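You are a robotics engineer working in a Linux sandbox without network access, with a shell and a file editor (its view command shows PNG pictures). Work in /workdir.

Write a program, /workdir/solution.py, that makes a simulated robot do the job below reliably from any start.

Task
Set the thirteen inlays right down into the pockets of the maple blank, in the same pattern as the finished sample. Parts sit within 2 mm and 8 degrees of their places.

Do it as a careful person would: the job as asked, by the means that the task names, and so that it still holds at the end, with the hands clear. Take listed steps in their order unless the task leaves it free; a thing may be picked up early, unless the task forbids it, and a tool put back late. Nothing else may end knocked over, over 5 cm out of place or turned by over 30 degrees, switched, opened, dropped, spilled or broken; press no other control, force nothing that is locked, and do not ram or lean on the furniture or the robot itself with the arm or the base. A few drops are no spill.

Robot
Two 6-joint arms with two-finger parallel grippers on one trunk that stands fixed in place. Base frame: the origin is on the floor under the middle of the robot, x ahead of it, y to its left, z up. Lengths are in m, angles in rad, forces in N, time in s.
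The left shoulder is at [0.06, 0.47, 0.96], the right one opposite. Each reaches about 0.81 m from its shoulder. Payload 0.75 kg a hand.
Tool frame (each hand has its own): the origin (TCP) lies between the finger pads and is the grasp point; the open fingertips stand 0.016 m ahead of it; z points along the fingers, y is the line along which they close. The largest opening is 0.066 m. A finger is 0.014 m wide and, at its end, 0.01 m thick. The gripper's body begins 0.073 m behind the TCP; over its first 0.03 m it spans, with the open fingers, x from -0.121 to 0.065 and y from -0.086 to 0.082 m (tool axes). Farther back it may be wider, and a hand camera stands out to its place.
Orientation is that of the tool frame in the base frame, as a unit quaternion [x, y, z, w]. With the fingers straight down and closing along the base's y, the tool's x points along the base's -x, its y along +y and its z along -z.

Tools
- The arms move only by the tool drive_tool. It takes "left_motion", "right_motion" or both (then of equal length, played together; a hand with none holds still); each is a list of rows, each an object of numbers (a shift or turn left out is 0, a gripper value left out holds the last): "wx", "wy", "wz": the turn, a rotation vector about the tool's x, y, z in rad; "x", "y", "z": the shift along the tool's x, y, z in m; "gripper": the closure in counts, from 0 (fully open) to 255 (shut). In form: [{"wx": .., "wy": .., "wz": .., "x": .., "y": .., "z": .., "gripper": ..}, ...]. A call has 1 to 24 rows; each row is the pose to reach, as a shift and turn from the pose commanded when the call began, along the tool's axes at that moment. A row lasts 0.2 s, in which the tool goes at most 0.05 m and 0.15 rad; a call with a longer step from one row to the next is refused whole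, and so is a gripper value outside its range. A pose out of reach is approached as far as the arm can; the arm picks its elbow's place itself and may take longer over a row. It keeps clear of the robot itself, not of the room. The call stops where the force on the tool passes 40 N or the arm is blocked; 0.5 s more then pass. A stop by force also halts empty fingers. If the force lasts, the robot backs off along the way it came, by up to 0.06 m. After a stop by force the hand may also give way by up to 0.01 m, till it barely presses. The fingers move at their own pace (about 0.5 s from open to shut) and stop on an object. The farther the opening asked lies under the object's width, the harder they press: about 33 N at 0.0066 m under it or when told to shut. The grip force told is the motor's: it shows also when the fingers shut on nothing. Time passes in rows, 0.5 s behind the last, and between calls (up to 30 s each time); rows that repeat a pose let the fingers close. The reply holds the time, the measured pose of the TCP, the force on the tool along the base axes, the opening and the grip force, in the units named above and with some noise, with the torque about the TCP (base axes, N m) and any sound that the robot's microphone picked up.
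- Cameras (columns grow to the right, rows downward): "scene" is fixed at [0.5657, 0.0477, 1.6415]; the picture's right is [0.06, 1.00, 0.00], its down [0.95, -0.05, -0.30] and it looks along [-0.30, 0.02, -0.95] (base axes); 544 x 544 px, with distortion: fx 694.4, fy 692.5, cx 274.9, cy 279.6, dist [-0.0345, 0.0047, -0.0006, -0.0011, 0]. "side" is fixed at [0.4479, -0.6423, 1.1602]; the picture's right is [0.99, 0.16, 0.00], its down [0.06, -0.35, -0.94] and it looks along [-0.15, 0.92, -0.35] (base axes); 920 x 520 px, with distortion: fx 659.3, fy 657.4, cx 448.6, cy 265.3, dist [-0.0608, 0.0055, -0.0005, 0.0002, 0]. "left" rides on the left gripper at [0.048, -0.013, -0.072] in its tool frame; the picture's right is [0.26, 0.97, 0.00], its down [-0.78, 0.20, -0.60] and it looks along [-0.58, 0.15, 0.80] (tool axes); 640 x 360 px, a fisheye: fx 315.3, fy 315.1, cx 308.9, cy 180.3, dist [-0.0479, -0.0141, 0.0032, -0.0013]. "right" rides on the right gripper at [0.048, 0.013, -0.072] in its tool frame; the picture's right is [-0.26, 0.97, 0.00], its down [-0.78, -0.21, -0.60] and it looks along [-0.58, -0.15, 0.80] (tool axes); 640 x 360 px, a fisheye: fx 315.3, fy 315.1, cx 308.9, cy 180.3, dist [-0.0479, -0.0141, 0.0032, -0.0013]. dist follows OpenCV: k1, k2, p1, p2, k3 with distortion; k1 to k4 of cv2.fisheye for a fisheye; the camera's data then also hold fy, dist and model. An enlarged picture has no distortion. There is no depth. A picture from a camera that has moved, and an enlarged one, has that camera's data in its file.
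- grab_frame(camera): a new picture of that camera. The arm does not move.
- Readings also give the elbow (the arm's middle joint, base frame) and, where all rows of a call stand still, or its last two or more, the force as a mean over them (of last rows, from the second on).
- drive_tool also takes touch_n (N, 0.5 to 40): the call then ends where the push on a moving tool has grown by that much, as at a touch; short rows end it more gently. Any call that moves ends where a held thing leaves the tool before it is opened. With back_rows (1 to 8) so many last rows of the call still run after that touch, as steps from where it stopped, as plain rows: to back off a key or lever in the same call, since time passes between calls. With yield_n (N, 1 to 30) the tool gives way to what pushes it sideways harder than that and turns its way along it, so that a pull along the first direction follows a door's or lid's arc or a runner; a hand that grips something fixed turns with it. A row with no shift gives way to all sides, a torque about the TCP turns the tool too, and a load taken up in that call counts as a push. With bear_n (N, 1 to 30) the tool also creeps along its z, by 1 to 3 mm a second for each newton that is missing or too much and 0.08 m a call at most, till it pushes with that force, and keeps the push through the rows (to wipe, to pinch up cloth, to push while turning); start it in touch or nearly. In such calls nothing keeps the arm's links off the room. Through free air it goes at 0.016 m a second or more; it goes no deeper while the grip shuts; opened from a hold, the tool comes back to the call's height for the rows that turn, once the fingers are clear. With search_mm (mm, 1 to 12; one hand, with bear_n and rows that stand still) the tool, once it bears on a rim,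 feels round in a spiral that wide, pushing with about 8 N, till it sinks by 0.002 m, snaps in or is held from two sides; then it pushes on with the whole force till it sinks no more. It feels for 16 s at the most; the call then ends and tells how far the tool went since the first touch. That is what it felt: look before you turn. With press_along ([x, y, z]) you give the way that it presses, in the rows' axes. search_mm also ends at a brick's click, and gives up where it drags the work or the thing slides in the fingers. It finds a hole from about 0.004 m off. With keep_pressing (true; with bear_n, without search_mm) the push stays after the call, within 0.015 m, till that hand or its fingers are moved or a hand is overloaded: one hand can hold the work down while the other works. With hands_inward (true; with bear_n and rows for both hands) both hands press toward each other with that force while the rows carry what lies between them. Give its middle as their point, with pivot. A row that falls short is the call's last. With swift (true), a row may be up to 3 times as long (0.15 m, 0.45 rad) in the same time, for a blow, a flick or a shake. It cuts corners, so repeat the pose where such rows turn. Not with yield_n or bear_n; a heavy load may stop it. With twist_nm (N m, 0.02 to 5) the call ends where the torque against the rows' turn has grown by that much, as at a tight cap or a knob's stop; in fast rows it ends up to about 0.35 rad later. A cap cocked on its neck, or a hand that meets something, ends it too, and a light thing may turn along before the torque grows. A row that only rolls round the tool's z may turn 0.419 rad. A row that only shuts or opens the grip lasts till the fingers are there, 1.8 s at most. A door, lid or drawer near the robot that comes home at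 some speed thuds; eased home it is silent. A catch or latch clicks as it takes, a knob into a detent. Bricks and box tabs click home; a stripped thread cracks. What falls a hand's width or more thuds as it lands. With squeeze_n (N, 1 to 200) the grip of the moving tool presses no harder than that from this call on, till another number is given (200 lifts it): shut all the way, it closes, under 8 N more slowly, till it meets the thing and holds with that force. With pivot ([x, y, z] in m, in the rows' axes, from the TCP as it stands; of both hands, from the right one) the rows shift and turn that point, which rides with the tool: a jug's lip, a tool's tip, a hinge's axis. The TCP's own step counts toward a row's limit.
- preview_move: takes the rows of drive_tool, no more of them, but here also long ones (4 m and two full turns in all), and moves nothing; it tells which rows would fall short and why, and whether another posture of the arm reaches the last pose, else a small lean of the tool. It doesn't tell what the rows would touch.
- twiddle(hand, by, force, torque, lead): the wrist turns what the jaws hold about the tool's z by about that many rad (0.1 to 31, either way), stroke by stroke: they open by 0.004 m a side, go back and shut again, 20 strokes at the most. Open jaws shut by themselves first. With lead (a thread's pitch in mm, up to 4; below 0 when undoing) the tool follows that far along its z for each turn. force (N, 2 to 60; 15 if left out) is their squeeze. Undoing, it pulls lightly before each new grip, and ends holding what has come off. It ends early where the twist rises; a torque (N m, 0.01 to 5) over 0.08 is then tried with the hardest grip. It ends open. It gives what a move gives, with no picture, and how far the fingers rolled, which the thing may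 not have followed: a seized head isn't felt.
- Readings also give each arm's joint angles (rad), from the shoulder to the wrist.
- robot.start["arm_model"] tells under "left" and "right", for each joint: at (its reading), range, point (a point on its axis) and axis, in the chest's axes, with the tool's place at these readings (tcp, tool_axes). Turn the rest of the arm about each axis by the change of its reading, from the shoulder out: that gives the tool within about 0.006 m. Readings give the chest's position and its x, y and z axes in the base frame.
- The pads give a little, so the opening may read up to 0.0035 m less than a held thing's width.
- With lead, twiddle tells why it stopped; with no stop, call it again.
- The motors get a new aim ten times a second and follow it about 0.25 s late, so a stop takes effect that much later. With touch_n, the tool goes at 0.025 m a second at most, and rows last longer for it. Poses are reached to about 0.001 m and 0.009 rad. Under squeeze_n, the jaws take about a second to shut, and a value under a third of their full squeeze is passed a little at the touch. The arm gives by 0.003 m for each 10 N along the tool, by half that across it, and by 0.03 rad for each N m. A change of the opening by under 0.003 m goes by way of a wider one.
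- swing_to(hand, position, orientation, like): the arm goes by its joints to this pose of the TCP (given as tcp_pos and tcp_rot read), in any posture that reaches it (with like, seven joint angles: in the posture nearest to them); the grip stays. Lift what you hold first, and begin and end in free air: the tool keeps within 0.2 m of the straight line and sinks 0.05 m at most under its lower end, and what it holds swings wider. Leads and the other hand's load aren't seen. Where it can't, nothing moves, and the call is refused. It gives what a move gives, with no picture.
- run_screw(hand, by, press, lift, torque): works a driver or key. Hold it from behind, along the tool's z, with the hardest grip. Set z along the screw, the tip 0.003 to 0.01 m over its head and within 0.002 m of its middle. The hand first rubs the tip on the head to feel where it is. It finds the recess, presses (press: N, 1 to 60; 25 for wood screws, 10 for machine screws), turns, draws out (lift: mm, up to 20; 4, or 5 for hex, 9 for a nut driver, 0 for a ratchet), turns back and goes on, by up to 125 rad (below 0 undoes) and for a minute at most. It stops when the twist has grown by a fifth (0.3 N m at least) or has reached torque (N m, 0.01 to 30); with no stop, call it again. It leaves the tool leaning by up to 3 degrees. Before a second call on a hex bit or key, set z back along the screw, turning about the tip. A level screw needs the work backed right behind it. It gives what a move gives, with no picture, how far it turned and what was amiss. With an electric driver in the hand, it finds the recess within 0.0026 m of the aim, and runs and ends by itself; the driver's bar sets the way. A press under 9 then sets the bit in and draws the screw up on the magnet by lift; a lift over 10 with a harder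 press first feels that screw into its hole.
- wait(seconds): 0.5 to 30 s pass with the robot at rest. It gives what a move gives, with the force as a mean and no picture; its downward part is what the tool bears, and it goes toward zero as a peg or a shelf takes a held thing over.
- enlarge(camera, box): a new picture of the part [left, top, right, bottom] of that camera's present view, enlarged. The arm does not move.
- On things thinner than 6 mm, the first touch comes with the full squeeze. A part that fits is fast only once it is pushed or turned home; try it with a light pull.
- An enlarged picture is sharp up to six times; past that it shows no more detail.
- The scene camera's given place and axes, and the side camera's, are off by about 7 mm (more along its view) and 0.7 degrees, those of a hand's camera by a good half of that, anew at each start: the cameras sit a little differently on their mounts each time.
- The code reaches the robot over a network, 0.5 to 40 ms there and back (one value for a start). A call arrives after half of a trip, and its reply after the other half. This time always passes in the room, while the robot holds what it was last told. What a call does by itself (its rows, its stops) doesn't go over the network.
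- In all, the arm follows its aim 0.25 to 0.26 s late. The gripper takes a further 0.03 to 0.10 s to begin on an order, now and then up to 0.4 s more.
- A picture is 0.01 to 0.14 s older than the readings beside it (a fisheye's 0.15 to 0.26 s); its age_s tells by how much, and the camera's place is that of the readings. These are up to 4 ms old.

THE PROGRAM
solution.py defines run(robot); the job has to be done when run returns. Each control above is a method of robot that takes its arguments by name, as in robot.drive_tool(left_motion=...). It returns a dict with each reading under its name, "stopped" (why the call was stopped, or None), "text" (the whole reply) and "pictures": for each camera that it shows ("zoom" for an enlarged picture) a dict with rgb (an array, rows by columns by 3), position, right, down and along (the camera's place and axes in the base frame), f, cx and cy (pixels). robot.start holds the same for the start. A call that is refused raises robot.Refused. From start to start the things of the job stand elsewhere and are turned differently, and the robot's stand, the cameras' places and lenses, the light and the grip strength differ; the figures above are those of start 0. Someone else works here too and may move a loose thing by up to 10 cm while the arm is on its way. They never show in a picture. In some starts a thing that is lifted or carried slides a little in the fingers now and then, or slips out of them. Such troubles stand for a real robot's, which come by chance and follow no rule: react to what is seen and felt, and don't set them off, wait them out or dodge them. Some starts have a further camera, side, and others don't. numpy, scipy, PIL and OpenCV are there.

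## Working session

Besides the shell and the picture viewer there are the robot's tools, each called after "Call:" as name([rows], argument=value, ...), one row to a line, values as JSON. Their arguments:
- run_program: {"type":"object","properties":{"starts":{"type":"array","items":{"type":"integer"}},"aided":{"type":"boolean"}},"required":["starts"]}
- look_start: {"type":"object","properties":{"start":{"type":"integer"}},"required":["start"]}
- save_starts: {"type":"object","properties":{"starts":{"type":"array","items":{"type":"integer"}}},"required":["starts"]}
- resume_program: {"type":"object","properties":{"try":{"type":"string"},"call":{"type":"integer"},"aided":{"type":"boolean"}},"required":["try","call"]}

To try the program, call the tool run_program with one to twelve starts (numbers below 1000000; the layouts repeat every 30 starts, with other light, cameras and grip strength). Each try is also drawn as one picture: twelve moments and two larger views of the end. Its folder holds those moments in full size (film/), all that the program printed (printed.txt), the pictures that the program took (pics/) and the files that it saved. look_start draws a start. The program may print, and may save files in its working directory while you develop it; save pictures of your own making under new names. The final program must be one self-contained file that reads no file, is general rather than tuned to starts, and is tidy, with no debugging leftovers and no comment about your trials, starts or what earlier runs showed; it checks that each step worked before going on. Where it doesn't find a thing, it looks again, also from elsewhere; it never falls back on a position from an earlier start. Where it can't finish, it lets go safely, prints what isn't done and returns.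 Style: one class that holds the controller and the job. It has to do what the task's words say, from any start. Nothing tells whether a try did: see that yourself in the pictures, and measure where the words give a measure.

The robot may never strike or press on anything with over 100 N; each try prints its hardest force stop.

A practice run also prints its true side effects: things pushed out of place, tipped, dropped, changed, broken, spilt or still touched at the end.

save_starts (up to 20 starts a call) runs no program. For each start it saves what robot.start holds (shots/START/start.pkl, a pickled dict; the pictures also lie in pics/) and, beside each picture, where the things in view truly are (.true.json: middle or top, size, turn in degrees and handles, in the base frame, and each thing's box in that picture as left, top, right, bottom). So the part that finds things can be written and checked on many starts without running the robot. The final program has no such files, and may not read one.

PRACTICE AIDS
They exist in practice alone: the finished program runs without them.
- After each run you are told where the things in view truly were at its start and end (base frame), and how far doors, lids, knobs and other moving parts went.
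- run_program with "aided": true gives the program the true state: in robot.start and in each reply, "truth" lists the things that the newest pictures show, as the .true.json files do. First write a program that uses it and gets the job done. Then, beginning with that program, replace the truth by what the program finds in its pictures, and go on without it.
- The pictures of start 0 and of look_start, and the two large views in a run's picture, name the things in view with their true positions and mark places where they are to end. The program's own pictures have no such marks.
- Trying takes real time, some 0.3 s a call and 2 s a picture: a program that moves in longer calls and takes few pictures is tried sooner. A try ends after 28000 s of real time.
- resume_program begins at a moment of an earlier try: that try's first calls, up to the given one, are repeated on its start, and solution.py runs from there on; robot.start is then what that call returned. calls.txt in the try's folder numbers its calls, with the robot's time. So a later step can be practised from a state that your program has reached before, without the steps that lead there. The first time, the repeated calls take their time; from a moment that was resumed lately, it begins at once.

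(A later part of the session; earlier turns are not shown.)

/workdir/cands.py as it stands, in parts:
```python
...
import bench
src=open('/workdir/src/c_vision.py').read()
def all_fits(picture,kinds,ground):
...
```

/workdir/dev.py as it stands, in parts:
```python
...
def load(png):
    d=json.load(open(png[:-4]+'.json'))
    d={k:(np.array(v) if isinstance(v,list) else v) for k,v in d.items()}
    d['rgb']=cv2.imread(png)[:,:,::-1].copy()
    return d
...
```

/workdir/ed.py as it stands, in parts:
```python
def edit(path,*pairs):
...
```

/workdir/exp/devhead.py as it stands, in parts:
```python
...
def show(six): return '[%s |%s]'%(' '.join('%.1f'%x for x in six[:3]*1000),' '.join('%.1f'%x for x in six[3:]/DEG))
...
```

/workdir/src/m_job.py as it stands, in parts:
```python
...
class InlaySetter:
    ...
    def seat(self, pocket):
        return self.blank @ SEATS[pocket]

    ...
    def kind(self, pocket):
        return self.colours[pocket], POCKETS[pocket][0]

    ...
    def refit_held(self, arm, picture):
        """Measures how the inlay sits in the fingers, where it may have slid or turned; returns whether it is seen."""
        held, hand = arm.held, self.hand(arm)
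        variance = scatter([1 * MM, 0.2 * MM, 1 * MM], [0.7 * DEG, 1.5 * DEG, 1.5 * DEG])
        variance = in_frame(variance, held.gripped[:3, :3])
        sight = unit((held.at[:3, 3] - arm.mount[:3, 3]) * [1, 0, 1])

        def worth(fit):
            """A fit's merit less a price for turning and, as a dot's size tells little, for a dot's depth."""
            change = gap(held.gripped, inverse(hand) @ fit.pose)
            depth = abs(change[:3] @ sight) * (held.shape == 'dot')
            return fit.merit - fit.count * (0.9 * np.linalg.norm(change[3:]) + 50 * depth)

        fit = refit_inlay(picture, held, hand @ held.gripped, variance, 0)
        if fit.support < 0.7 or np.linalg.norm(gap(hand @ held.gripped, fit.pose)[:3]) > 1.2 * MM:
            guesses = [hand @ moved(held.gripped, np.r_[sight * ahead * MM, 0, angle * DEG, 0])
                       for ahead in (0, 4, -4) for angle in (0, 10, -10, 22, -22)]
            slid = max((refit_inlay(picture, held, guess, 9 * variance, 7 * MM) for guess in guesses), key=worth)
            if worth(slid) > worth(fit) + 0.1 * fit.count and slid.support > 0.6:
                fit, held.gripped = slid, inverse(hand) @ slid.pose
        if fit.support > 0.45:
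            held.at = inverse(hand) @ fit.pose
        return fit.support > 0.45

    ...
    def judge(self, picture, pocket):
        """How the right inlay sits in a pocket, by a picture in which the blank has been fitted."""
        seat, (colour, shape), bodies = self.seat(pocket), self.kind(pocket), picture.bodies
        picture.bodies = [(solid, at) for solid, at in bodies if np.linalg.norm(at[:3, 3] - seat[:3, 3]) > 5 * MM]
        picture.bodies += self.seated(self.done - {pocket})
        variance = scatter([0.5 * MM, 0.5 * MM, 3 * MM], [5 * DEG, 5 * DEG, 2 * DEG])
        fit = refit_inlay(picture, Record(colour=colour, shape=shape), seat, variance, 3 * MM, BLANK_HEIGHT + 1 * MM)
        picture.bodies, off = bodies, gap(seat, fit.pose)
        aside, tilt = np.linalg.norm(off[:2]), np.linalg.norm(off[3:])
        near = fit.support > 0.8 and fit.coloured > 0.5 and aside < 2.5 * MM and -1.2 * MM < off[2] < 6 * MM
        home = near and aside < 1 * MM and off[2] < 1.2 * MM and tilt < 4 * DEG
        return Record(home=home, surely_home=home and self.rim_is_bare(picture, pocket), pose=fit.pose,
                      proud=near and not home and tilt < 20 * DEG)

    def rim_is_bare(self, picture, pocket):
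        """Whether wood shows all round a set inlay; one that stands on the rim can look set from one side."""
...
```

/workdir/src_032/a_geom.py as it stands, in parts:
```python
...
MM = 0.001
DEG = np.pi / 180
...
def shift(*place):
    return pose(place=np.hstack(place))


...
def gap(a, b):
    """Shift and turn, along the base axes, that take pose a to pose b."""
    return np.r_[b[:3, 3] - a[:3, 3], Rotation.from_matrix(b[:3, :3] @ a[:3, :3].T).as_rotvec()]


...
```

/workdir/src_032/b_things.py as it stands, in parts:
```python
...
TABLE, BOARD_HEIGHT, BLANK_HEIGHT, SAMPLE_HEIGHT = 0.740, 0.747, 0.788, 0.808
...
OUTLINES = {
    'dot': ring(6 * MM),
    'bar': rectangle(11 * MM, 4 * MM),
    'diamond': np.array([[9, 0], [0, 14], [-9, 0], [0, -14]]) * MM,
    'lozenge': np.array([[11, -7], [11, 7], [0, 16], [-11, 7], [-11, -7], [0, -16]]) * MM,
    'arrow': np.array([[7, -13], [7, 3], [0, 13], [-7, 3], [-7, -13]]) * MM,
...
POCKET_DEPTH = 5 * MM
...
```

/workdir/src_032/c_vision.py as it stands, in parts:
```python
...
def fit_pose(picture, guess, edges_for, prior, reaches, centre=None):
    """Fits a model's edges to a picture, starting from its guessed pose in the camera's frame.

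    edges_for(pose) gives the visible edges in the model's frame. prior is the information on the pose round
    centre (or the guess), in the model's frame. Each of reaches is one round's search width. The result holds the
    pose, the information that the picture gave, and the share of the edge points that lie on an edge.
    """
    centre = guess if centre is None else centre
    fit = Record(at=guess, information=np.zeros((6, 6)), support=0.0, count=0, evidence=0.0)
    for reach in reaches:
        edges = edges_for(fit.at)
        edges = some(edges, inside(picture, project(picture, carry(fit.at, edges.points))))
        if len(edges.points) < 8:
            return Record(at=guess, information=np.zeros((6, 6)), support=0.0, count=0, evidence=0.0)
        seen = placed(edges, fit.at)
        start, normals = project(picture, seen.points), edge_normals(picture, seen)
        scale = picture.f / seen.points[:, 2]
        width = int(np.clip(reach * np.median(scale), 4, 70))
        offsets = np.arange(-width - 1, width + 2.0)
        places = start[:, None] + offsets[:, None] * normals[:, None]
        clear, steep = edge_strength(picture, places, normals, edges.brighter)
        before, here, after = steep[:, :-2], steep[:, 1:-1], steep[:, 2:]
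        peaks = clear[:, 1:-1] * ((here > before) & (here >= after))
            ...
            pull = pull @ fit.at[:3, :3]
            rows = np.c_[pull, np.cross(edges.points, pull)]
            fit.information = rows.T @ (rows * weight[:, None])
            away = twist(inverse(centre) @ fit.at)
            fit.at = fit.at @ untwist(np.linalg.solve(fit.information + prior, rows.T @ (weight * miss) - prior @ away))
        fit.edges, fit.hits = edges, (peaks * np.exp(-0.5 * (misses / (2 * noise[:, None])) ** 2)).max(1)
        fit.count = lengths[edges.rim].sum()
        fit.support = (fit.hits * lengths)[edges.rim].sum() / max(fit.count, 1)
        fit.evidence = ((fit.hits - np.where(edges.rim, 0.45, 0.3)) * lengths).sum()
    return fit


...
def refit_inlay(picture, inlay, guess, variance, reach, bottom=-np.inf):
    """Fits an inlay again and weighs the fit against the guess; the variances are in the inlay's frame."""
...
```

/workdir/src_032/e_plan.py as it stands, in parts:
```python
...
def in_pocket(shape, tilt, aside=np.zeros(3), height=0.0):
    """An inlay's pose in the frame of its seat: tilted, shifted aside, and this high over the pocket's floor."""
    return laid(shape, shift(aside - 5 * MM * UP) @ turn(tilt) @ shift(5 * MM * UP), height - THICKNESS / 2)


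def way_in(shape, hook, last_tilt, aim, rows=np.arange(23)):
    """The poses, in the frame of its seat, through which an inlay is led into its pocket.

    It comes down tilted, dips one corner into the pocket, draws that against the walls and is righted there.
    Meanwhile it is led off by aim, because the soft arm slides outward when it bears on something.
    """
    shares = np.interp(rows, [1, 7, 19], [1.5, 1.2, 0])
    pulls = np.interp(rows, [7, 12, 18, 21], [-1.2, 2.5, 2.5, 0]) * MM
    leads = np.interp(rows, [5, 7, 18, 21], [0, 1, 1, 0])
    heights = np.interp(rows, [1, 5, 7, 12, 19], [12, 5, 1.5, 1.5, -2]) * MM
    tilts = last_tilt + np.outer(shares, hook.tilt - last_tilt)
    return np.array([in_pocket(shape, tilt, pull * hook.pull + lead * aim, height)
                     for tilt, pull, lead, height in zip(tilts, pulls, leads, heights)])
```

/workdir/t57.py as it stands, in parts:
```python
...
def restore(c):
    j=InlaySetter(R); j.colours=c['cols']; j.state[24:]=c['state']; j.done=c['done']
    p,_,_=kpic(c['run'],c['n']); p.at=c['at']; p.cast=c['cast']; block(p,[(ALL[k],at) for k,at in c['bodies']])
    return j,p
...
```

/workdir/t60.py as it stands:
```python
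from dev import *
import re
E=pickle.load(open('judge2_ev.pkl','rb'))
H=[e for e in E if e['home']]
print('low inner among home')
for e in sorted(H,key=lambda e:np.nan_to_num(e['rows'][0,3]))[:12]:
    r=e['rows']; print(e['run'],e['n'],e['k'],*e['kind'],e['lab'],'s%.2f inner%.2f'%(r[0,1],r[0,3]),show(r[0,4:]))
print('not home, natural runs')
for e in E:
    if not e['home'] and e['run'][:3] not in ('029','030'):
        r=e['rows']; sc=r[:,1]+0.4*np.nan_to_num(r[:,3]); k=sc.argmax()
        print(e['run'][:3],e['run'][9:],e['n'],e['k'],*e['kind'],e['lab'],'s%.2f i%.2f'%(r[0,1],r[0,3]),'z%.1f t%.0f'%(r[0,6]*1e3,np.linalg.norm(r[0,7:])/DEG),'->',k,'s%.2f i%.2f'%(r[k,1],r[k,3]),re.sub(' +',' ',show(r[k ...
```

```bash
cd /workdir; python3 t60.py | head -90
```

```text
low inner among home
031_start341 53 4 black bar HOME s0.84 inner0.04 [  0.10  -0.23   0.95 |  0.11   3.92   0.53]
034_start204 177 4 black bar HOME s0.84 inner0.12 [  0.02  -0.30   0.40 |  0.03  -1.34   0.29]
034_start204 82 4 black bar HOME s0.85 inner0.13 [ -0.01  -0.20  -0.16 | -0.02  -2.77   0.39]
029_start211 196 8 black bar HOME s0.97 inner0.65 [  0.04   0.03   0.41 | -0.70  -0.64  -0.71]
029_start211 121 8 black bar HOME s0.95 inner0.66 [  0.03   0.23   0.58 |  2.51  -0.81  -0.20]
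029_start298 24 0 red arrow HOME s0.98 inner0.70 [ -0.09  -0.60   0.24 |  0.27   0.09   0.00]
031_start341 22 0 red arrow HOME s0.97 inner0.71 [ -0.23  -0.82   0.18 |  0.02  -0.20  -0.09]
028_start299 24 0 red arrow HOME s0.97 inner0.71 [ -0.15  -0.38   0.09 |  0.13   0.09  -0.01]
034_start314 147 8 black bar HOME s0.98 inner0.71 [  0.02   0.01  -0.15 | -0.57   0.21  -0.44]
031_start341 61 3 purple diamond HOME s0.93 inner0.72 [ -0.15   0.21  -0.24 | -0.11  -0.09  -0.18]
029_start211 197 11 black dot HOME s0.97 inner0.72 [ -0.01   0.14  -0.22 |  0.21  -0.27  -0.01]
028_start294 126 0 red arrow HOME s0.97 inner0.72 [ -0.17  -0.41  -0.01 | -0.17  -0.13  -0.04]
not home, natural runs
027 288 56 4 black bar OUT s0.67 i0.04 z0.9 t8 -> 4 s0.69 i0.91 
027 288 57 4 black bar OUT s0.00 inan z-0.0 t0 -> 5 s0.84 i0.83 [ 0.55 -0.19 7.76 | -0.66 0.06 1.20]
027 288 58 4 black bar PROUD s0.91 i0.82 z5.3 t1 -> 0 s0.91 i0.82 [ 1.95 1.59 5.32 | 0.03 0.58 0.83]
027 288 60 4 black bar OUT s0.57 i0.09 z-0.3 t3 -> 2 s0.46 i0.70 
027 292 105 4 black bar OUT s0.72 i0.82 z3.1 t9 -> 4 s0.91 i0.85 [ 0.90 0.02 1.77 | -0.44 14.03 1.08]
027 292 106 4 black bar PROUD s0.91 i0.84 z2.8 t13 -> 4 s0.94 i0.84 [ 0.90 0.06 1.80 | -0.45 14.21 0.90]
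027 292 108 4 black bar OUT s0.68 i0.54 z1.8 t8 -> 4 s0.86 i0.85 [ 0.73 -0.52 1.82 | 0.00 14.14 0.77]
027 292 109 4 black bar OUT s0.68 i0.56 z2.2 t9 -> 4 s0.85 i0.86 [ 0.73 -0.54 1.87 | 0.15 13.95 0.77]
027 292 151 5 red dot PROUD s0.96 i0.89 z0.2 t14 -> 3 s0.98 i0.91 [ -1.71 -0.00 2.01 | -2.39 -17.48 -0.37]
028 298 111 9 purple diamond OUT s0.56 i0.55 z0.6 t16 -> 2 s0.91 i0.87 [ -0.04 0.30 0.76 |-13.05 -17.04 2.05]
028 298 112 9 purple diamond OUT s0.64 i0.47 z0.7 t16 -> 4 s0.91 i0.86 [ -1.44 -0.29 2.87 |-12.69 -18.95 1.13]
028 298 113 9 purple diamond PROUD s0.86 i0.64 z0.5 t14 -> 4 s0.89 i0.94 [ -1.17 0.48 2.38 |-10.70 -16.88 1.09]
028 298 115 9 purple diamond OUT s0.69 i0.34 z0.4 t12 -> 4 s0.89 i0.78 [ -1.69 0.23 2.65 |-12.08 -16.41 0.34]
028 298 139 3 purple diamond OUT s0.70 i0.73 z2.8 t21 -> 1 s0.78 i0.75 
028 298 140 3 purple diamond OUT s0.71 i0.33 z1.5 t7 -> 4 s0.95 i0.79 [ 1.05 0.25 1.94 |-11.92 18.14 0.21]
028 298 141 3 purple diamond OUT s0.67 i0.27 z3.1 t16 -> 1 s0.89 i0.77 [ -0.21 -0.20 2.72 |-15.05 15.14 -2.53]
028 307 32 2 teal bar PROUD s0.91 i0.00 z0.5 t8 -> 4 s0.95 i0.91 [ 0.71 -0.24 0.60 | -0.25 12.67 0.15]
028 307 34 2 teal bar PROUD s0.94 i0.85 z2.0 t14 -> 0 s0.94 i0.85 [ -0.29 0.49 2.00 | 0.69 13.90 -0.45]
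028 307 36 2 teal bar PROUD s0.90 i0.86 z2.7 t14 -> 4 s0.92 i0.87 [ 0.51 -0.45 1.16 | -0.02 14.39 -0.67]
028 307 38 2 teal bar PROUD s0.88 i0.01 z0.9 t6 -> 4 s0.97 i0.95 [ 0.89 0.09 1.19 | 0.43 12.75 0.27]
028 307 59 5 red dot PROUD s0.93 i0.85 z2.1 t17 -> 2 s0.96 i0.84 [ 0.10 -0.89 1.86 | 16.28 9.16 1.46]
028 307 61 5 red dot PROUD s0.81 i0.17 z2.1 t14 -> 4 s0.94 i0.84 [ 1.52 -0.07 1.47 | 6.13 21.51 -0.86]
028 307 85 7 red dot PROUD s0.93 i0.86 z-0.4 t18 -> 4 s0.96 i0.91 [ -2.10 -0.61 2.26 | 9.05 -19.83 1.41]
028 307 125 11 black dot OUT s0.17 i0.04 z2.0 t7 -> 4 s0.47 i0.27 
028 307 126 11 black dot OUT s0.38 i0.21 z-3.8 t5 -> 0 s0.38 i0.21 
028 307 127 11 black dot OUT s0.24 i0.18 z-0.8 t13 -> 2 s0.55 i0.48 
028 307 243 12 red arrow OUT s0.70 i0.09 z0.0 t1 -> 4 s0.91 i0.74 [ -2.09 0.50 1.75 | 1.76 -29.75 1.45]
028 307 244 12 red arrow OUT s0.74 i0.03 z-0.7 t6 -> 4 s0.87 i0.88 [ -2.54 0.36 1.09 | -0.51 -31.53 0.29]
028 307 245 12 red arrow OUT s0.75 i0.03 z-0.8 t6 -> 4 s0.87 i0.87 [ -2.38 0.27 0.84 | -0.40 -31.45 0.44]
028 307 246 12 red arrow OUT s0.53 i0.01 z-1.0 t5 -> 4 s0.60 i0.53 
028 307 258 12 red arrow PROUD s0.92 i0.84 z-0.1 t9 -> 0 s0.92 i0.84 [ -0.36 0.40 -0.12 | 0.17 -8.50 0.70]
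028 314 91 7 red dot OUT s0.34 i0.31 z-0.6 t12 -> 2 s0.90 i0.68 [ -0.20 1.18 0.19 |-24.42 -9.58 1.47]
028 314 92 7 red dot OUT s0.28 i0.15 z1.2 t7 -> 2 s0.91 i0.36 [ -0.17 1.50 0.86 |-25.06 -8.48 1.31]
028 314 93 7 red dot OUT s0.74 i0.56 z-2.3 t13 -> 2 s0.93 i0.93 [ -0.56 0.41 -0.65 |-19.53 -7.20 0.99]
028 314 161 7 red dot OUT s0.28 i0.09 z-2.1 t7 -> 4 s0.50 i0.35 
028 314 162 7 red dot OUT s0.17 i0.04 z1.6 t1 -> 2 s0.44 i0.08 
028 314 163 7 red dot OUT s0.84 i0.11 z-3.6 t5 -> 4 s0.86 i0.12 [ 0.04 1.25 -2.16 | -5.91 -16.49 -1.00]
031 333 55 1 black dot OUT s0.27 i0.13 z-0.9 t11 -> 1 s0.73 i0.16 
031 333 56 1 black dot OUT s0.72 i0.24 z1.3 t10 -> 1 s0.82 i0.16 [ 0.44 0.93 0.86 |-18.92 1.12 -0.19]
031 333 57 1 black dot OUT s0.31 i0.33 z-3.6 t7 -> 1 s0.38 i0.18 
031 333 155 0 red arrow OUT s0.46 i0.25 z1.9 t4 -> 3 s0.62 i0.66 
031 333 156 0 red arrow OUT s0.77 i0.00 z-0.3 t9 -> 2 s0.80 i0.01 [ -0.08 -0.66 -0.01 | 9.12 -0.84 1.09]
031 333 157 0 red arrow OUT s0.45 i0.03 z-0.1 t8 -> 4 s0.52 i0.01 
031 333 158 0 red arrow OUT s0.71 i0.01 z2.3 t7 -> 3 s0.75 i0.83 
031 338 137 7 red dot OUT s0.27 i0.11 z1.4 t12 -> 1 s0.87 i0.17 [ 0.03 -1.30 2.08 | 25.34 1.61 0.23]
031 338 138 7 red dot OUT s0.27 i0.12 z1.4 t9 -> 1 s0.93 i0.88 [ -0.01 -1.54 2.26 | 26.06 11.23 1.84]
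031 338 139 7 red dot OUT s0.31 i0.09 z-1.9 t7 -> 1 s0.91 i0.13 [ 0.03 -1.08 1.67 | 24.32 2.17 0.28]
031 339 53 4 black bar OUT s0.51 i0.58 z3.1 t3 -> 5 s0.68 i0.89 
031 339 54 4 black bar OUT s0.86 i0.83 z6.7 t1 -> 0 s0.86 i0.83 [ 0.06 0.28 6.71 | -0.42 0.54 0.30]
031 339 55 4 black bar OUT s0.49 i0.03 z2.7 t1 -> 5 s0.64 i0.93 
031 340 56 4 black bar OUT s0.93 i0.84 z2.5 t13 -> 4 s0.93 i0.85 [ 0.78 0.08 1.39 | -0.41 14.09 1.03]
031 340 57 4 black bar PROUD s0.92 i0.82 z2.6 t13 -> 4 s0.95 i0.84 [ 0.69 0.40 1.60 | 0.16 14.12 0.21]
031 340 59 4 black bar PROUD s0.87 i0.81 z2.8 t14 -> 4 s0.91 i0.85 [ 0.56 -0.63 1.77 | 0.06 14.62 0.42]
031 340 61 4 black bar OUT s0.93 i0.85 z2.7 t13 -> 4 s0.92 i0.86 [ 0.74 0.12 1.40 | -0.54 14.18 0.87]
031 341 49 4 black bar OUT s0.80 i0.01 z0.9 t7 -> 4 s0.94 i0.84 [ 0.83 -0.40 1.14 | -0.04 13.90 0.66]
031 341 50 4 black bar OUT s0.72 i0.77 z2.9 t9 -> 4 s0.96 i0.74 [ 0.56 0.31 1.01 | -0.60 14.39 0.33]
031 341 51 4 black bar PROUD s0.98 i0.67 z2.1 t13 -> 5 s0.98 i0.69 [ -0.38 -0.41 2.09 | -0.48 13.12 1.27]
031 341 127 4 black bar PROUD s0.88 i0.83 z2.7 t14 -> 4 s0.92 i0.86 [ 0.85 -0.28 1.70 | -0.46 14.88 0.52]
031 341 128 4 black bar OUT s0.74 i0.00 z1.5 t6 -> 4 s0.89 i0.85 [ 0.91 -0.39 1.56 | 0.39 13.96 0.73]
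031 341 129 4 black bar PROUD s0.95 i0.77 z2.3 t13 -> 4 s0.95 i0.76 [ 0.83 0.04 1.30 | 0.50 13.66 0.52]
034 204 176 4 black bar OUT s0.72 i0.71 z1.3 t4 -> 4 s0.93 i0.94 [ 0.82 -0.48 1.56 | -0.18 14.33 0.17]
034 310 53 4 black bar PROUD s0.88 i0.87 z2.6 t14 -> 5 s0.92 i0.81 [ -0.14 0.29 1.90 | 0.03 14.07 -0.14]
034 310 55 4 black bar PROUD s0.92 i0.78 z1.8 t14 -> 4 s0.92 i0.79 [ 0.15 0.93 1.10 | -0.05 14.67 -0.54]
034 310 57 4 black bar OUT s0.71 i0.03 z0.5 t6 -> 4 s0.91 i0.92 [ 0.86 0.04 1.09 | -0.46 14.90 -0.06]
034 310 58 4 black bar PROUD s0.88 i0.85 z2.4 t14 -> 4 s0.91 i0.89 [ 0.41 0.34 0.81 | -0.78 15.31 0.80]
034 340 22 2 teal bar OUT s0.72 i0.94 z0.1 t6 -> 3 s0.92 i0.92 [ -1.50 0.16 4.05 | 1.24 -13.71 0.51]
034 340 23 2 teal bar PROUD s0.95 i0.90 z2.3 t12 -> 0 s0.95 i0.90 [ -0.21 0.12 2.30 | -1.19 -12.27 0.47]
034 340 25 2 teal bar OUT s0.76 i0.91 z0.9 t10 -> 3 s0.94 i0.92 [ -1.38 0.49 3.94 | -0.05 -14.66 -0.75]
034 340 26 2 teal bar PROUD s0.93 i0.89 z2.2 t12 -> 5 s0.94 i0.89 [ -0.27 0.05 2.39 | -0.87 -11.38 0.14]
```

```bash
cd /workdir; cat > /tmp/e1.py <<'EOF'
from ed import *
edit('src/c_vision.py',
'''    centre (or the guess), in the model's frame. Each of reaches is one round's search width. The result holds the
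    pose, the information that the picture gave, and the share of the edge points that lie on an edge.
    """
    centre = guess if centre is None else centre
    fit = Record(at=guess, information=np.zeros((6, 6)), support=0.0, count=0, evidence=0.0)
''','''    centre (or the guess), in the model's frame. Each of reaches is one round's search width. The result holds the
    pose, the information that the picture gave, and the shares of the outline (support) and of the inner edges
    (creases) that lie on an edge.
    """
    centre = guess if centre is None else centre
    unseen = Record(at=guess, information=np.zeros((6, 6)), support=0.0, creases=0.0, count=0, evidence=0.0)
    fit = Record(at=guess)
''',
'''            return Record(at=guess, information=np.zeros((6, 6)), support=0.0, count=0, evidence=0.0)
''','''            return unseen
''',
'''        fit.evidence = ((fit.hits''','''        fit.creases = fit.hits[~edges.rim].sum() / max((~edges.rim).sum(), 1)
        fit.evidence = ((fit.hits''')
edit('src/m_job.py',
'''        fit = refit_inlay(picture, Record(colour=colour, shape=shape), seat, variance, 3 * MM, BLANK_HEIGHT + 1 * MM)
        picture.bodies, off = bodies, gap(seat, fit.pose)
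        aside, tilt = np.linalg.norm(off[:2]), np.linalg.norm(off[3:])
        near = fit.support > 0.8 and fit.coloured > 0.5 and aside < 2.5 * MM and -1.2 * MM < off[2] < 6 * MM
        home = near and aside < 1 * MM and off[2] < 1.2 * MM and tilt < 4 * DEG
        return Record(home=home, surely_home=home and self.rim_is_bare(picture, pocket), pose=fit.pose,
                      proud=near and not home and tilt < 20 * DEG)
''','''
        def verdict_from(guess, reach):
            fit = refit_inlay(picture, Record(colour=colour, shape=shape), guess, variance, reach, BLANK_HEIGHT + MM)
            off = gap(seat, fit.pose)
            aside, tilt = np.linalg.norm(off[:2]), np.linalg.norm(off[3:])
            near = (fit.support > 0.8 and fit.creases > 0.4 and fit.coloured > 0.5
                    and aside < 2.5 * MM and -1.2 * MM < off[2] < 6 * MM and tilt < 20 * DEG)
            home = near and aside < 1 * MM and off[2] < 1.2 * MM and tilt < 4 * DEG
            return Record(home=home, proud=near and not home, pose=fit.pose, score=fit.support + 0.4 * fit.creases)

        verdict = verdict_from(seat, 3 * MM)
        if not verdict.home:
            verdict = max([verdict] + [verdict_from(seat @ at, 0) for at in on_rim(shape)], key=lambda v: v.score)
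        picture.bodies = bodies
        verdict.surely_home = verdict.home and self.rim_is_bare(picture, pocket)
        return verdict
''',
'''            if worth(slid) > worth(fit) + 0.1 * fit.count and slid.support > 0.6:
''','''            if (worth(slid) > worth(fit) + 0.1 * fit.count and slid.support > 0.6
                    and slid.support * slid.count > fit.support * fit.count):
''')
edit('src/e_plan.py',
'''def way_in(shape''','''def on_rim(shape):
    """The poses, in the frame of its seat, of an inlay that has one end, one side or all of it caught on the rim."""
    angles = np.minimum(np.arctan2(POCKET_DEPTH, np.ptp(OUTLINES[shape], axis=0)[::-1]), 18 * DEG)
    tilts = np.eye(3)[:2] * angles[:, None]
    return [in_pocket(shape, tilt) for tilt in (*tilts, *-tilts)] + [shift(0, 0, 3 * MM)]


def way_in(shape''')
EOF
PYTHONPATH=. python3 /tmp/e1.py && ./mk.sh && cat dev.py | head -30; cat held_ev.py; cat held_ds.py; cat slid.py | head -40
```

```text
import glob, json, pickle, time, sys
for f in sorted(glob.glob('/workdir/src/*.py')): exec(compile(open(f).read(),f,'exec'))
np.set_printoptions(precision=4,suppress=True,linewidth=200)
from mont import mont
def load(png):
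    d=json.load(open(png[:-4]+'.json'))
    d={k:(np.array(v) if isinstance(v,list) else v) for k,v in d.items()}
    d['rgb']=cv2.imread(png)[:,:,::-1].copy()
    return d
def draw(pic,fits,scale=1,gain=1.0):
    im=np.clip(pic.rgb[:,:,::-1].astype(np.float32)*gain,0,255).astype(np.uint8)
    if scale!=1: im=cv2.resize(im,None,fx=scale,fy=scale,interpolation=cv2.INTER_CUBIC)
    for f in fits:
        if f is None or not hasattr(f,'edges'): continue
        for p,h in zip(project(pic,carry(f.at,f.edges.points)),f.hits):
            if np.abs(p).max()<5000: cv2.circle(im,tuple(np.round(((p+0.5)*scale-0.5)*16).astype(int)),14,(0,255,0) if h>0.4 else (255,0,255),-1,cv2.LINE_AA,4)
    return im
def show(six): return '[%s |%s]'%(' '.join('%6.2f'%x for x in six[:3]*1000),' '.join('%6.2f'%x for x in six[3:]/DEG))
def kpic(run,n):
    d=pickle.load(open(glob.glob(f'/workdir/runs/{run:03d}_*' if isinstance(run,int) else f'/workdir/runs/{run}')[0]+f'/k{n:03d}.pkl','rb'))
    p=developed(cv2.imdecode(d['rgb'],1),d['f'],d['centre'],d['at']); p.n=n
    return p,Record(**d['arm']),d
from dev import *
import copy,multiprocessing as mp
cases=[Record(**c) for c in pickle.load(open('held_ds.pkl','rb'))]
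def refit(held,hand,mount,picture,v):
    variance = scatter([1 * MM, 0.2 * MM, 1 * MM], [0.7 * DEG, 1.5 * DEG, 1.5 * DEG])
    variance = in_frame(variance, held.gripped[:3, :3])
    sight = unit((held.at[:3, 3] - mount[:3, 3]) * [1, 0, 1])
    def worth(fit):
        g=gap(held.gripped, inverse(hand)@fit.pose)
        return fit.merit - fit.count*(0.9 * np.linalg.norm(g[3:])+v.pen*abs(g[:3]@sight)/MM)
    fit = refit_inlay(picture, held, hand @ held.gripped, variance, 0)
    if v.on and (fit.support < 0.7 or np.linalg.norm(gap(hand @ held.gripped, fit.pose)[:3]) > 1.2 * MM):
        guesses = [hand @ moved(held.gripped, np.r_[sight * ahead * MM, 0, angle * DEG, 0]) for ahead in v.ahead for angle in (0, 10, -10, 22, -22)]
        wide=9*variance
        if v.depth:
            across=np.cross([0,1,0],sight); B=np.c_[across,[0,1,0],sight]
            wide=in_frame(in_frame(scatter([3*MM,v.y*MM,v.depth*MM],[2.1*DEG,4.5*DEG,4.5*DEG]),B.T),held.gripped[:3,:3])
            wide[3:,3:]=9*variance[3:,3:]
        slid = max((refit_inlay(picture, held, guess, wide, 7 * MM) for guess in guesses), key=worth)
        if worth(slid) > worth(fit) + 0.1 * fit.count and slid.support > 0.6:
            fit, held.gripped = slid, inverse(hand) @ slid.pose
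    if fit.support > 0.45: held.at = inverse(hand) @ fit.pose
    return fit.support
V={'off':Record(on=0,pen=0),'cur':Record(on=1,pen=0,ahead=(0,4,-4),depth=0),'no4':Record(on=1,pen=0,ahead=(0,),depth=0),
   'd1.5':Record(on=1,pen=0,ahead=(0,),depth=1.5,y=.6),'d1':Record(on=1,pen=0,ahead=(0,),depth=1,y=.6),'pen':Record(on=1,pen=0.05,ahead=(0,4,-4),depth=0)}
def one(c):
    try:
        P=[kpic(c.run,n) for n in c.pics]; pr,ar,dr=kpic(c.run,c.res[0])
        if not hasattr(P[0][1].held,'gripped'): return None
    except Exception as e: return None
    hand=pr.at@inverse(ar.mount); seat=dr['blank']@SEATS[c.res[1]]; o=outward(ar.side,seat); R=np.array([o,np.cross(UP,o),UP])
    true=foot(hand@ar.held.at)-R.T@c.res[2]; out={}
    for k,v in V.items():
        held=copy.deepcopy(P[0][1].held); ss=[]
        for p,a,d in P:
            p.cast=c.casts[a.side]; h=p.at@inverse(a.mount); p.bodies=[]; p.free=p.rgb.any(-1); block(p,fingers(h,held.width+0.2*MM)); ss.append(refit(held,h,a.mount,p,v))
        out[k]=(R@(foot(hand@held.at)-true)*1e3,min(ss))
    return c.run,c.pics,held.shape,c.out,c.slid,out
if __name__=='__main__':
    with mp.Pool(2) as pool: res=[r for r in pool.map(one,[c for c in cases if c.slid],1) if r]
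    pickle.dump(res,open('held_ev.pkl','wb'))
    for run,pics,shape,o,slid,out in res:
        if slid: print(run[1:3],run[9:],pics[-1],shape[:3],o[:4],' | '.join('%4.1f %4.1f s%.1f'%(np.hypot(*e[:2]),e[2],s) for e,s in out.values()))
    for k in V:
        E=np.array([r[5][k][0] for r in res if r[3]=='HOME' and r[4]]); print(k,len(E),'lat rms %.2f'%np.sqrt((E[:,:2]**2).sum(1).mean()),'z mean %.2f sd %.2f'%(E[:,2].mean(),E[:,2].std()))
from dev import *
import re
cases=[]
for f in sorted(sum((glob.glob(f'runs/{r}_start*/log.txt') for r in ('021','022','023','024','027','028')),[])):
    run=f.split('/')[1]; L=open(f).read().split('\n'); casts={}; pend=[]; res=None
    for i,l in enumerate(L):
        m=re.search(r'calibrated (\w+) cast \[\s*(\S+)\s+(\S+)\s*\]',l)
        if m: casts[m.group(1)]=np.array([float(m.group(2)),float(m.group(3))])
        if 'fingers 0.0' in l: pend=[]; res=None
        m=re.search(r'held pic (\d+) \w+ s([\d.]+)',l)
        if m: pend.append((int(m.group(1)),'SLID' in l,float(m.group(2))))
        m=re.search(r'blank pic (\d+) (\d+)',l)
        if m: bp=int(m.group(1)); pocket=int(m.group(2))
        if 'RESULT' in l: res=(bp,pocket,np.array([float(x) for x in re.search(r'\((.*?)\)',l).group(1).split()])*MM)
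        m=re.search(r' (HOME|OUT|PROUD) |MISHAP',l)
        if m and res and pend:
            if any(s or q<0.7 for _,s,q in pend) or np.linalg.norm(res[2][:2])>1.3*MM or res[2][2]>2*MM:
                cases.append(Record(run=run,pics=[n for n,_,_ in pend],res=res,out=m.group(0).strip(),casts=casts,slid=any(s for _,s,_ in pend)))
            pend=[]; res=None
pickle.dump([vars(c) for c in cases],open('held_ds.pkl','wb')); print(len(cases),sum(len(c.pics) for c in cases),sum(c.slid for c in cases))
import glob,re,sys
for f in sorted(sum((glob.glob(f'runs/{r}_start*/log.txt') for r in sys.argv[1:]),[])):
    L=open(f).read().split('\n'); shape=None
    for i,l in enumerate(L):
        m=re.search(r'plan \d+ (\w+ \w+)',l)
        if m: shape=m.group(1)
        if 'SLID' in l:
            out=[]
            for k in L[i+1:]:
                if 'RESULT' in k: out.append(re.search(r'\(.*?\)',k).group(0))
                if 'SLID' in k: out.append('slid'); break
                m=re.search(r'(HOME|OUT|PROUD|MISHAP.*|found pic)',k)
                if m: out.append(m.group(1)[:34]); break
            m=re.search(r'pic (\d+) \w+ (s[\d.]+).*SLID(\(.*?\)) (\[.*\])',l)
            print(f[5:17].replace('_start',' '),shape,*m.groups(),*out[-3:])
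```

```bash
cd /workdir; cat > t61.py <<'EOF'
from t57 import *
def ev(c):
    j,p=restore(c); res=[]
    for k,lab in c['ps']:
        v=j.judge(p,k)
        res.append((c['run'],c['n'],k,j.kind(k),lab,'HOME' if v.surely_home else 'HOME?' if v.home else 'PROUD' if v.proud else 'OUT',v.score,gap(j.seat(k),v.pose)))
    return res
if __name__=='__main__':
    C=pickle.load(open('judge2.pkl','rb'))
    with Pool(2) as P: out=sum(P.map(ev,C,8),[])
    pickle.dump(out,open('judge3_ev.pkl','wb'))
    print(collections.Counter((o[4],o[5]) for o in out))
    for o in out:
        if (o[4][:4]=='HOME')!=(o[5][:4]=='HOME'): print(*o[:6],'%.2f'%o[6],show(o[7]))
EOF
time python3 t61.py; python3 slid.py 031 034
```

```text
Counter({('HOME', 'HOME'): 1778, ('OUT', 'OUT'): 268, ('PROUD', 'PROUD'): 33, ('PROUD', 'OUT'): 26, ('OUT', 'PROUD'): 14, ('HOME', 'HOME?'): 4, ('HOME', 'PROUD'): 3})
031_start341 53 4 ('black', 'bar') HOME PROUD 1.29 [  0.89  -0.18   1.06 |  0.26  13.62   0.67]
034_start204 82 4 ('black', 'bar') HOME PROUD 1.34 [  0.89  -0.20   1.09 |  0.27  13.68   0.44]
034_start204 177 4 ('black', 'bar') HOME PROUD 1.34 [  0.98  -0.31   1.43 |  0.39  13.65   0.27]
031 332 red arrow 20 s0.95 (0.78) [3.5 0.5 -1.8 |-1.0 1.2 -1.2] found pic
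031 332 teal lozenge 80 s0.91 (0.61) [-1.4 -0.2 2.1 |6.7 -0.4 -3.1] (0.7 0.0 0.7) (0.7 0.0 0.5) HOME
031 332 purple diamond 110 s0.81 (0.69) [-0.5 0.2 0.7 |-1.2 -0.6 -0.0] (0.3 0.1 0.2) HOME
031 333 black dot 41 s0.84 (0.55) [0.7 -0.6 0.1 |0.7 8.7 2.3] (1.4 0.7 1.1) (1.3 0.7 1.6) OUT
031 333 black bar 111 s0.85 (0.78) [-1.1 -0.7 2.3 |2.3 -0.4 1.0] (0.1 -0.2 2.6) (0.2 -0.4 1.8) HOME
031 333 purple diamond 119 s0.87 (0.75) [-2.0 0.2 3.2 |1.9 -2.0 1.1] (0.7 -0.0 -0.7) (1.0 0.5 -1.1) HOME
031 333 black dot 188 s0.83 (0.41) [-0.3 -0.0 0.2 |0.2 -0.7 -0.9] (0.1 -0.3 0.1) (0.1 0.3 1.0) HOME
031 334 red arrow 95 s0.86 (0.79) [-1.4 0.1 2.0 |1.4 -4.3 1.1] (1.0 -1.5 -1.4) (-0.4 0.3 -0.7) HOME
031 335 teal bar 29 s0.81 (0.49) [1.9 -0.2 -1.6 |4.3 0.1 -2.3] (-1.0 1.3 1.5) (0.1 0.6 0.5) HOME
031 335 purple diamond 110 s0.85 (0.85) [-1.5 -0.2 -0.6 |0.9 0.7 0.7] (-0.3 0.0 0.6) HOME
031 336 red arrow 106 s0.82 (0.53) [-1.8 0.1 -2.2 |-2.2 -0.5 -0.1] (-0.1 0.2 3.0) (0.0 -0.4 3.2) HOME
031 336 purple diamond 119 s0.77 (0.45) [-2.2 -0.2 -0.7 |0.9 -0.9 -0.2] (1.2 -0.3 2.7) (1.3 -0.1 3.4) HOME
031 337 red arrow 18 s0.85 (0.66) [-1.2 0.6 3.4 |-6.6 -0.8 0.5] (0.1 -0.6 0.0) (-0.5 -0.4 0.8) HOME
031 337 teal lozenge 72 s0.89 (0.59) [-0.7 -0.5 -0.6 |7.3 0.5 -1.2] (4.4 0.8 6.2) (-1.1 0.1 1.0) HOME
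031 338 black bar 42 s0.81 (0.78) [0.4 -0.3 1.4 |1.3 0.0 1.7] (-0.7 1.3 1.5) (0.6 -0.2 -0.1) HOME
031 338 black bar 90 s0.80 (0.73) [-0.1 -0.8 -1.3 |3.0 2.7 3.4] (2.1 -2.0 6.4) (4.1 2.1 6.5) MISHAP the black bar does not go i
031 338 black dot 192 s0.83 (0.42) [1.2 0.5 3.3 |0.3 2.9 0.9] (0.8 -0.2 0.3) (0.1 -0.2 -3.1) HOME
031 341 black bar 44 s0.78 (0.67) [0.9 -0.7 0.7 |1.5 4.3 2.2] (-1.1 1.5 -0.8) (0.2 0.4 -1.1) OUT
031 341 black bar 84 s0.67 (0.50) [-0.1 0.2 -0.1 |-1.3 0.3 -0.8] (0.6 -0.5 -0.7) HOME
034 204 teal bar 42 s0.82 (0.66) [-1.5 -0.2 0.8 |0.2 -0.7 0.1] (0.1 -0.5 0.1) HOME
034 204 black bar 79 s0.78 (0.62) [-0.1 -0.3 1.8 |-0.5 8.7 -0.7] (-0.4 0.7 -0.1) HOME
034 204 purple diamond 139 s0.88 (0.68) [-0.9 0.2 1.9 |-0.2 -0.7 -0.2] (-0.9 0.7 0.5) (-0.5 0.6 -1.0) HOME
034 207 red arrow 21 s0.81 (0.59) [-2.2 -0.1 0.2 |0.4 1.6 -0.2] (0.0 -0.4 0.1) HOME
034 207 red dot 104 s0.70 (0.40) [0.2 -0.3 -0.7 |1.0 0.2 -1.7] (0.2 -0.8 1.3) HOME
034 287 black bar 43 s0.68 (0.66) [0.2 0.3 -2.0 |-0.9 5.2 0.5] (-0.8 0.9 2.3) (-0.0 0.4 1.2) HOME
034 287 purple diamond 54 s0.87 (0.78) [-1.1 -0.1 2.1 |-0.3 -1.0 -0.2] (0.2 0.3 -0.2) (0.4 0.4 -0.3) HOME
034 298 purple diamond 52 s0.91 (0.62) [-2.4 -0.1 -0.3 |0.1 0.1 -0.6] (0.1 -0.1 0.4) HOME
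034 298 teal bar 88 s0.79 (0.69) [0.0 0.0 -0.3 |0.0 -3.9 -0.3] (0.2 -1.2 0.9) HOME
034 310 black bar 50 s0.71 (0.74) [-0.9 -0.7 3.2 |0.0 4.5 0.2] (0.8 0.7 0.9) (-0.4 1.6 2.1) PROUD
034 314 black bar 62 s0.61 (0.54) [-2.5 0.2 0.3 |0.6 1.5 -0.4] (-0.5 1.2 0.7) (-0.2 0.7 1.0) HOME
034 340 red arrow 105 s0.90 (0.54) [-1.5 0.2 -2.8 |-2.9 0.8 -1.9] (-0.1 -0.3 2.6) (0.3 -0.8 2.9) HOME
034 344 teal bar 141 s0.94 (0.20) [0.9 -0.4 4.8 |-0.1 -1.8 1.5] found pic
real	4m27.923s
user	7m24.077s
sys	1m7.659s
```

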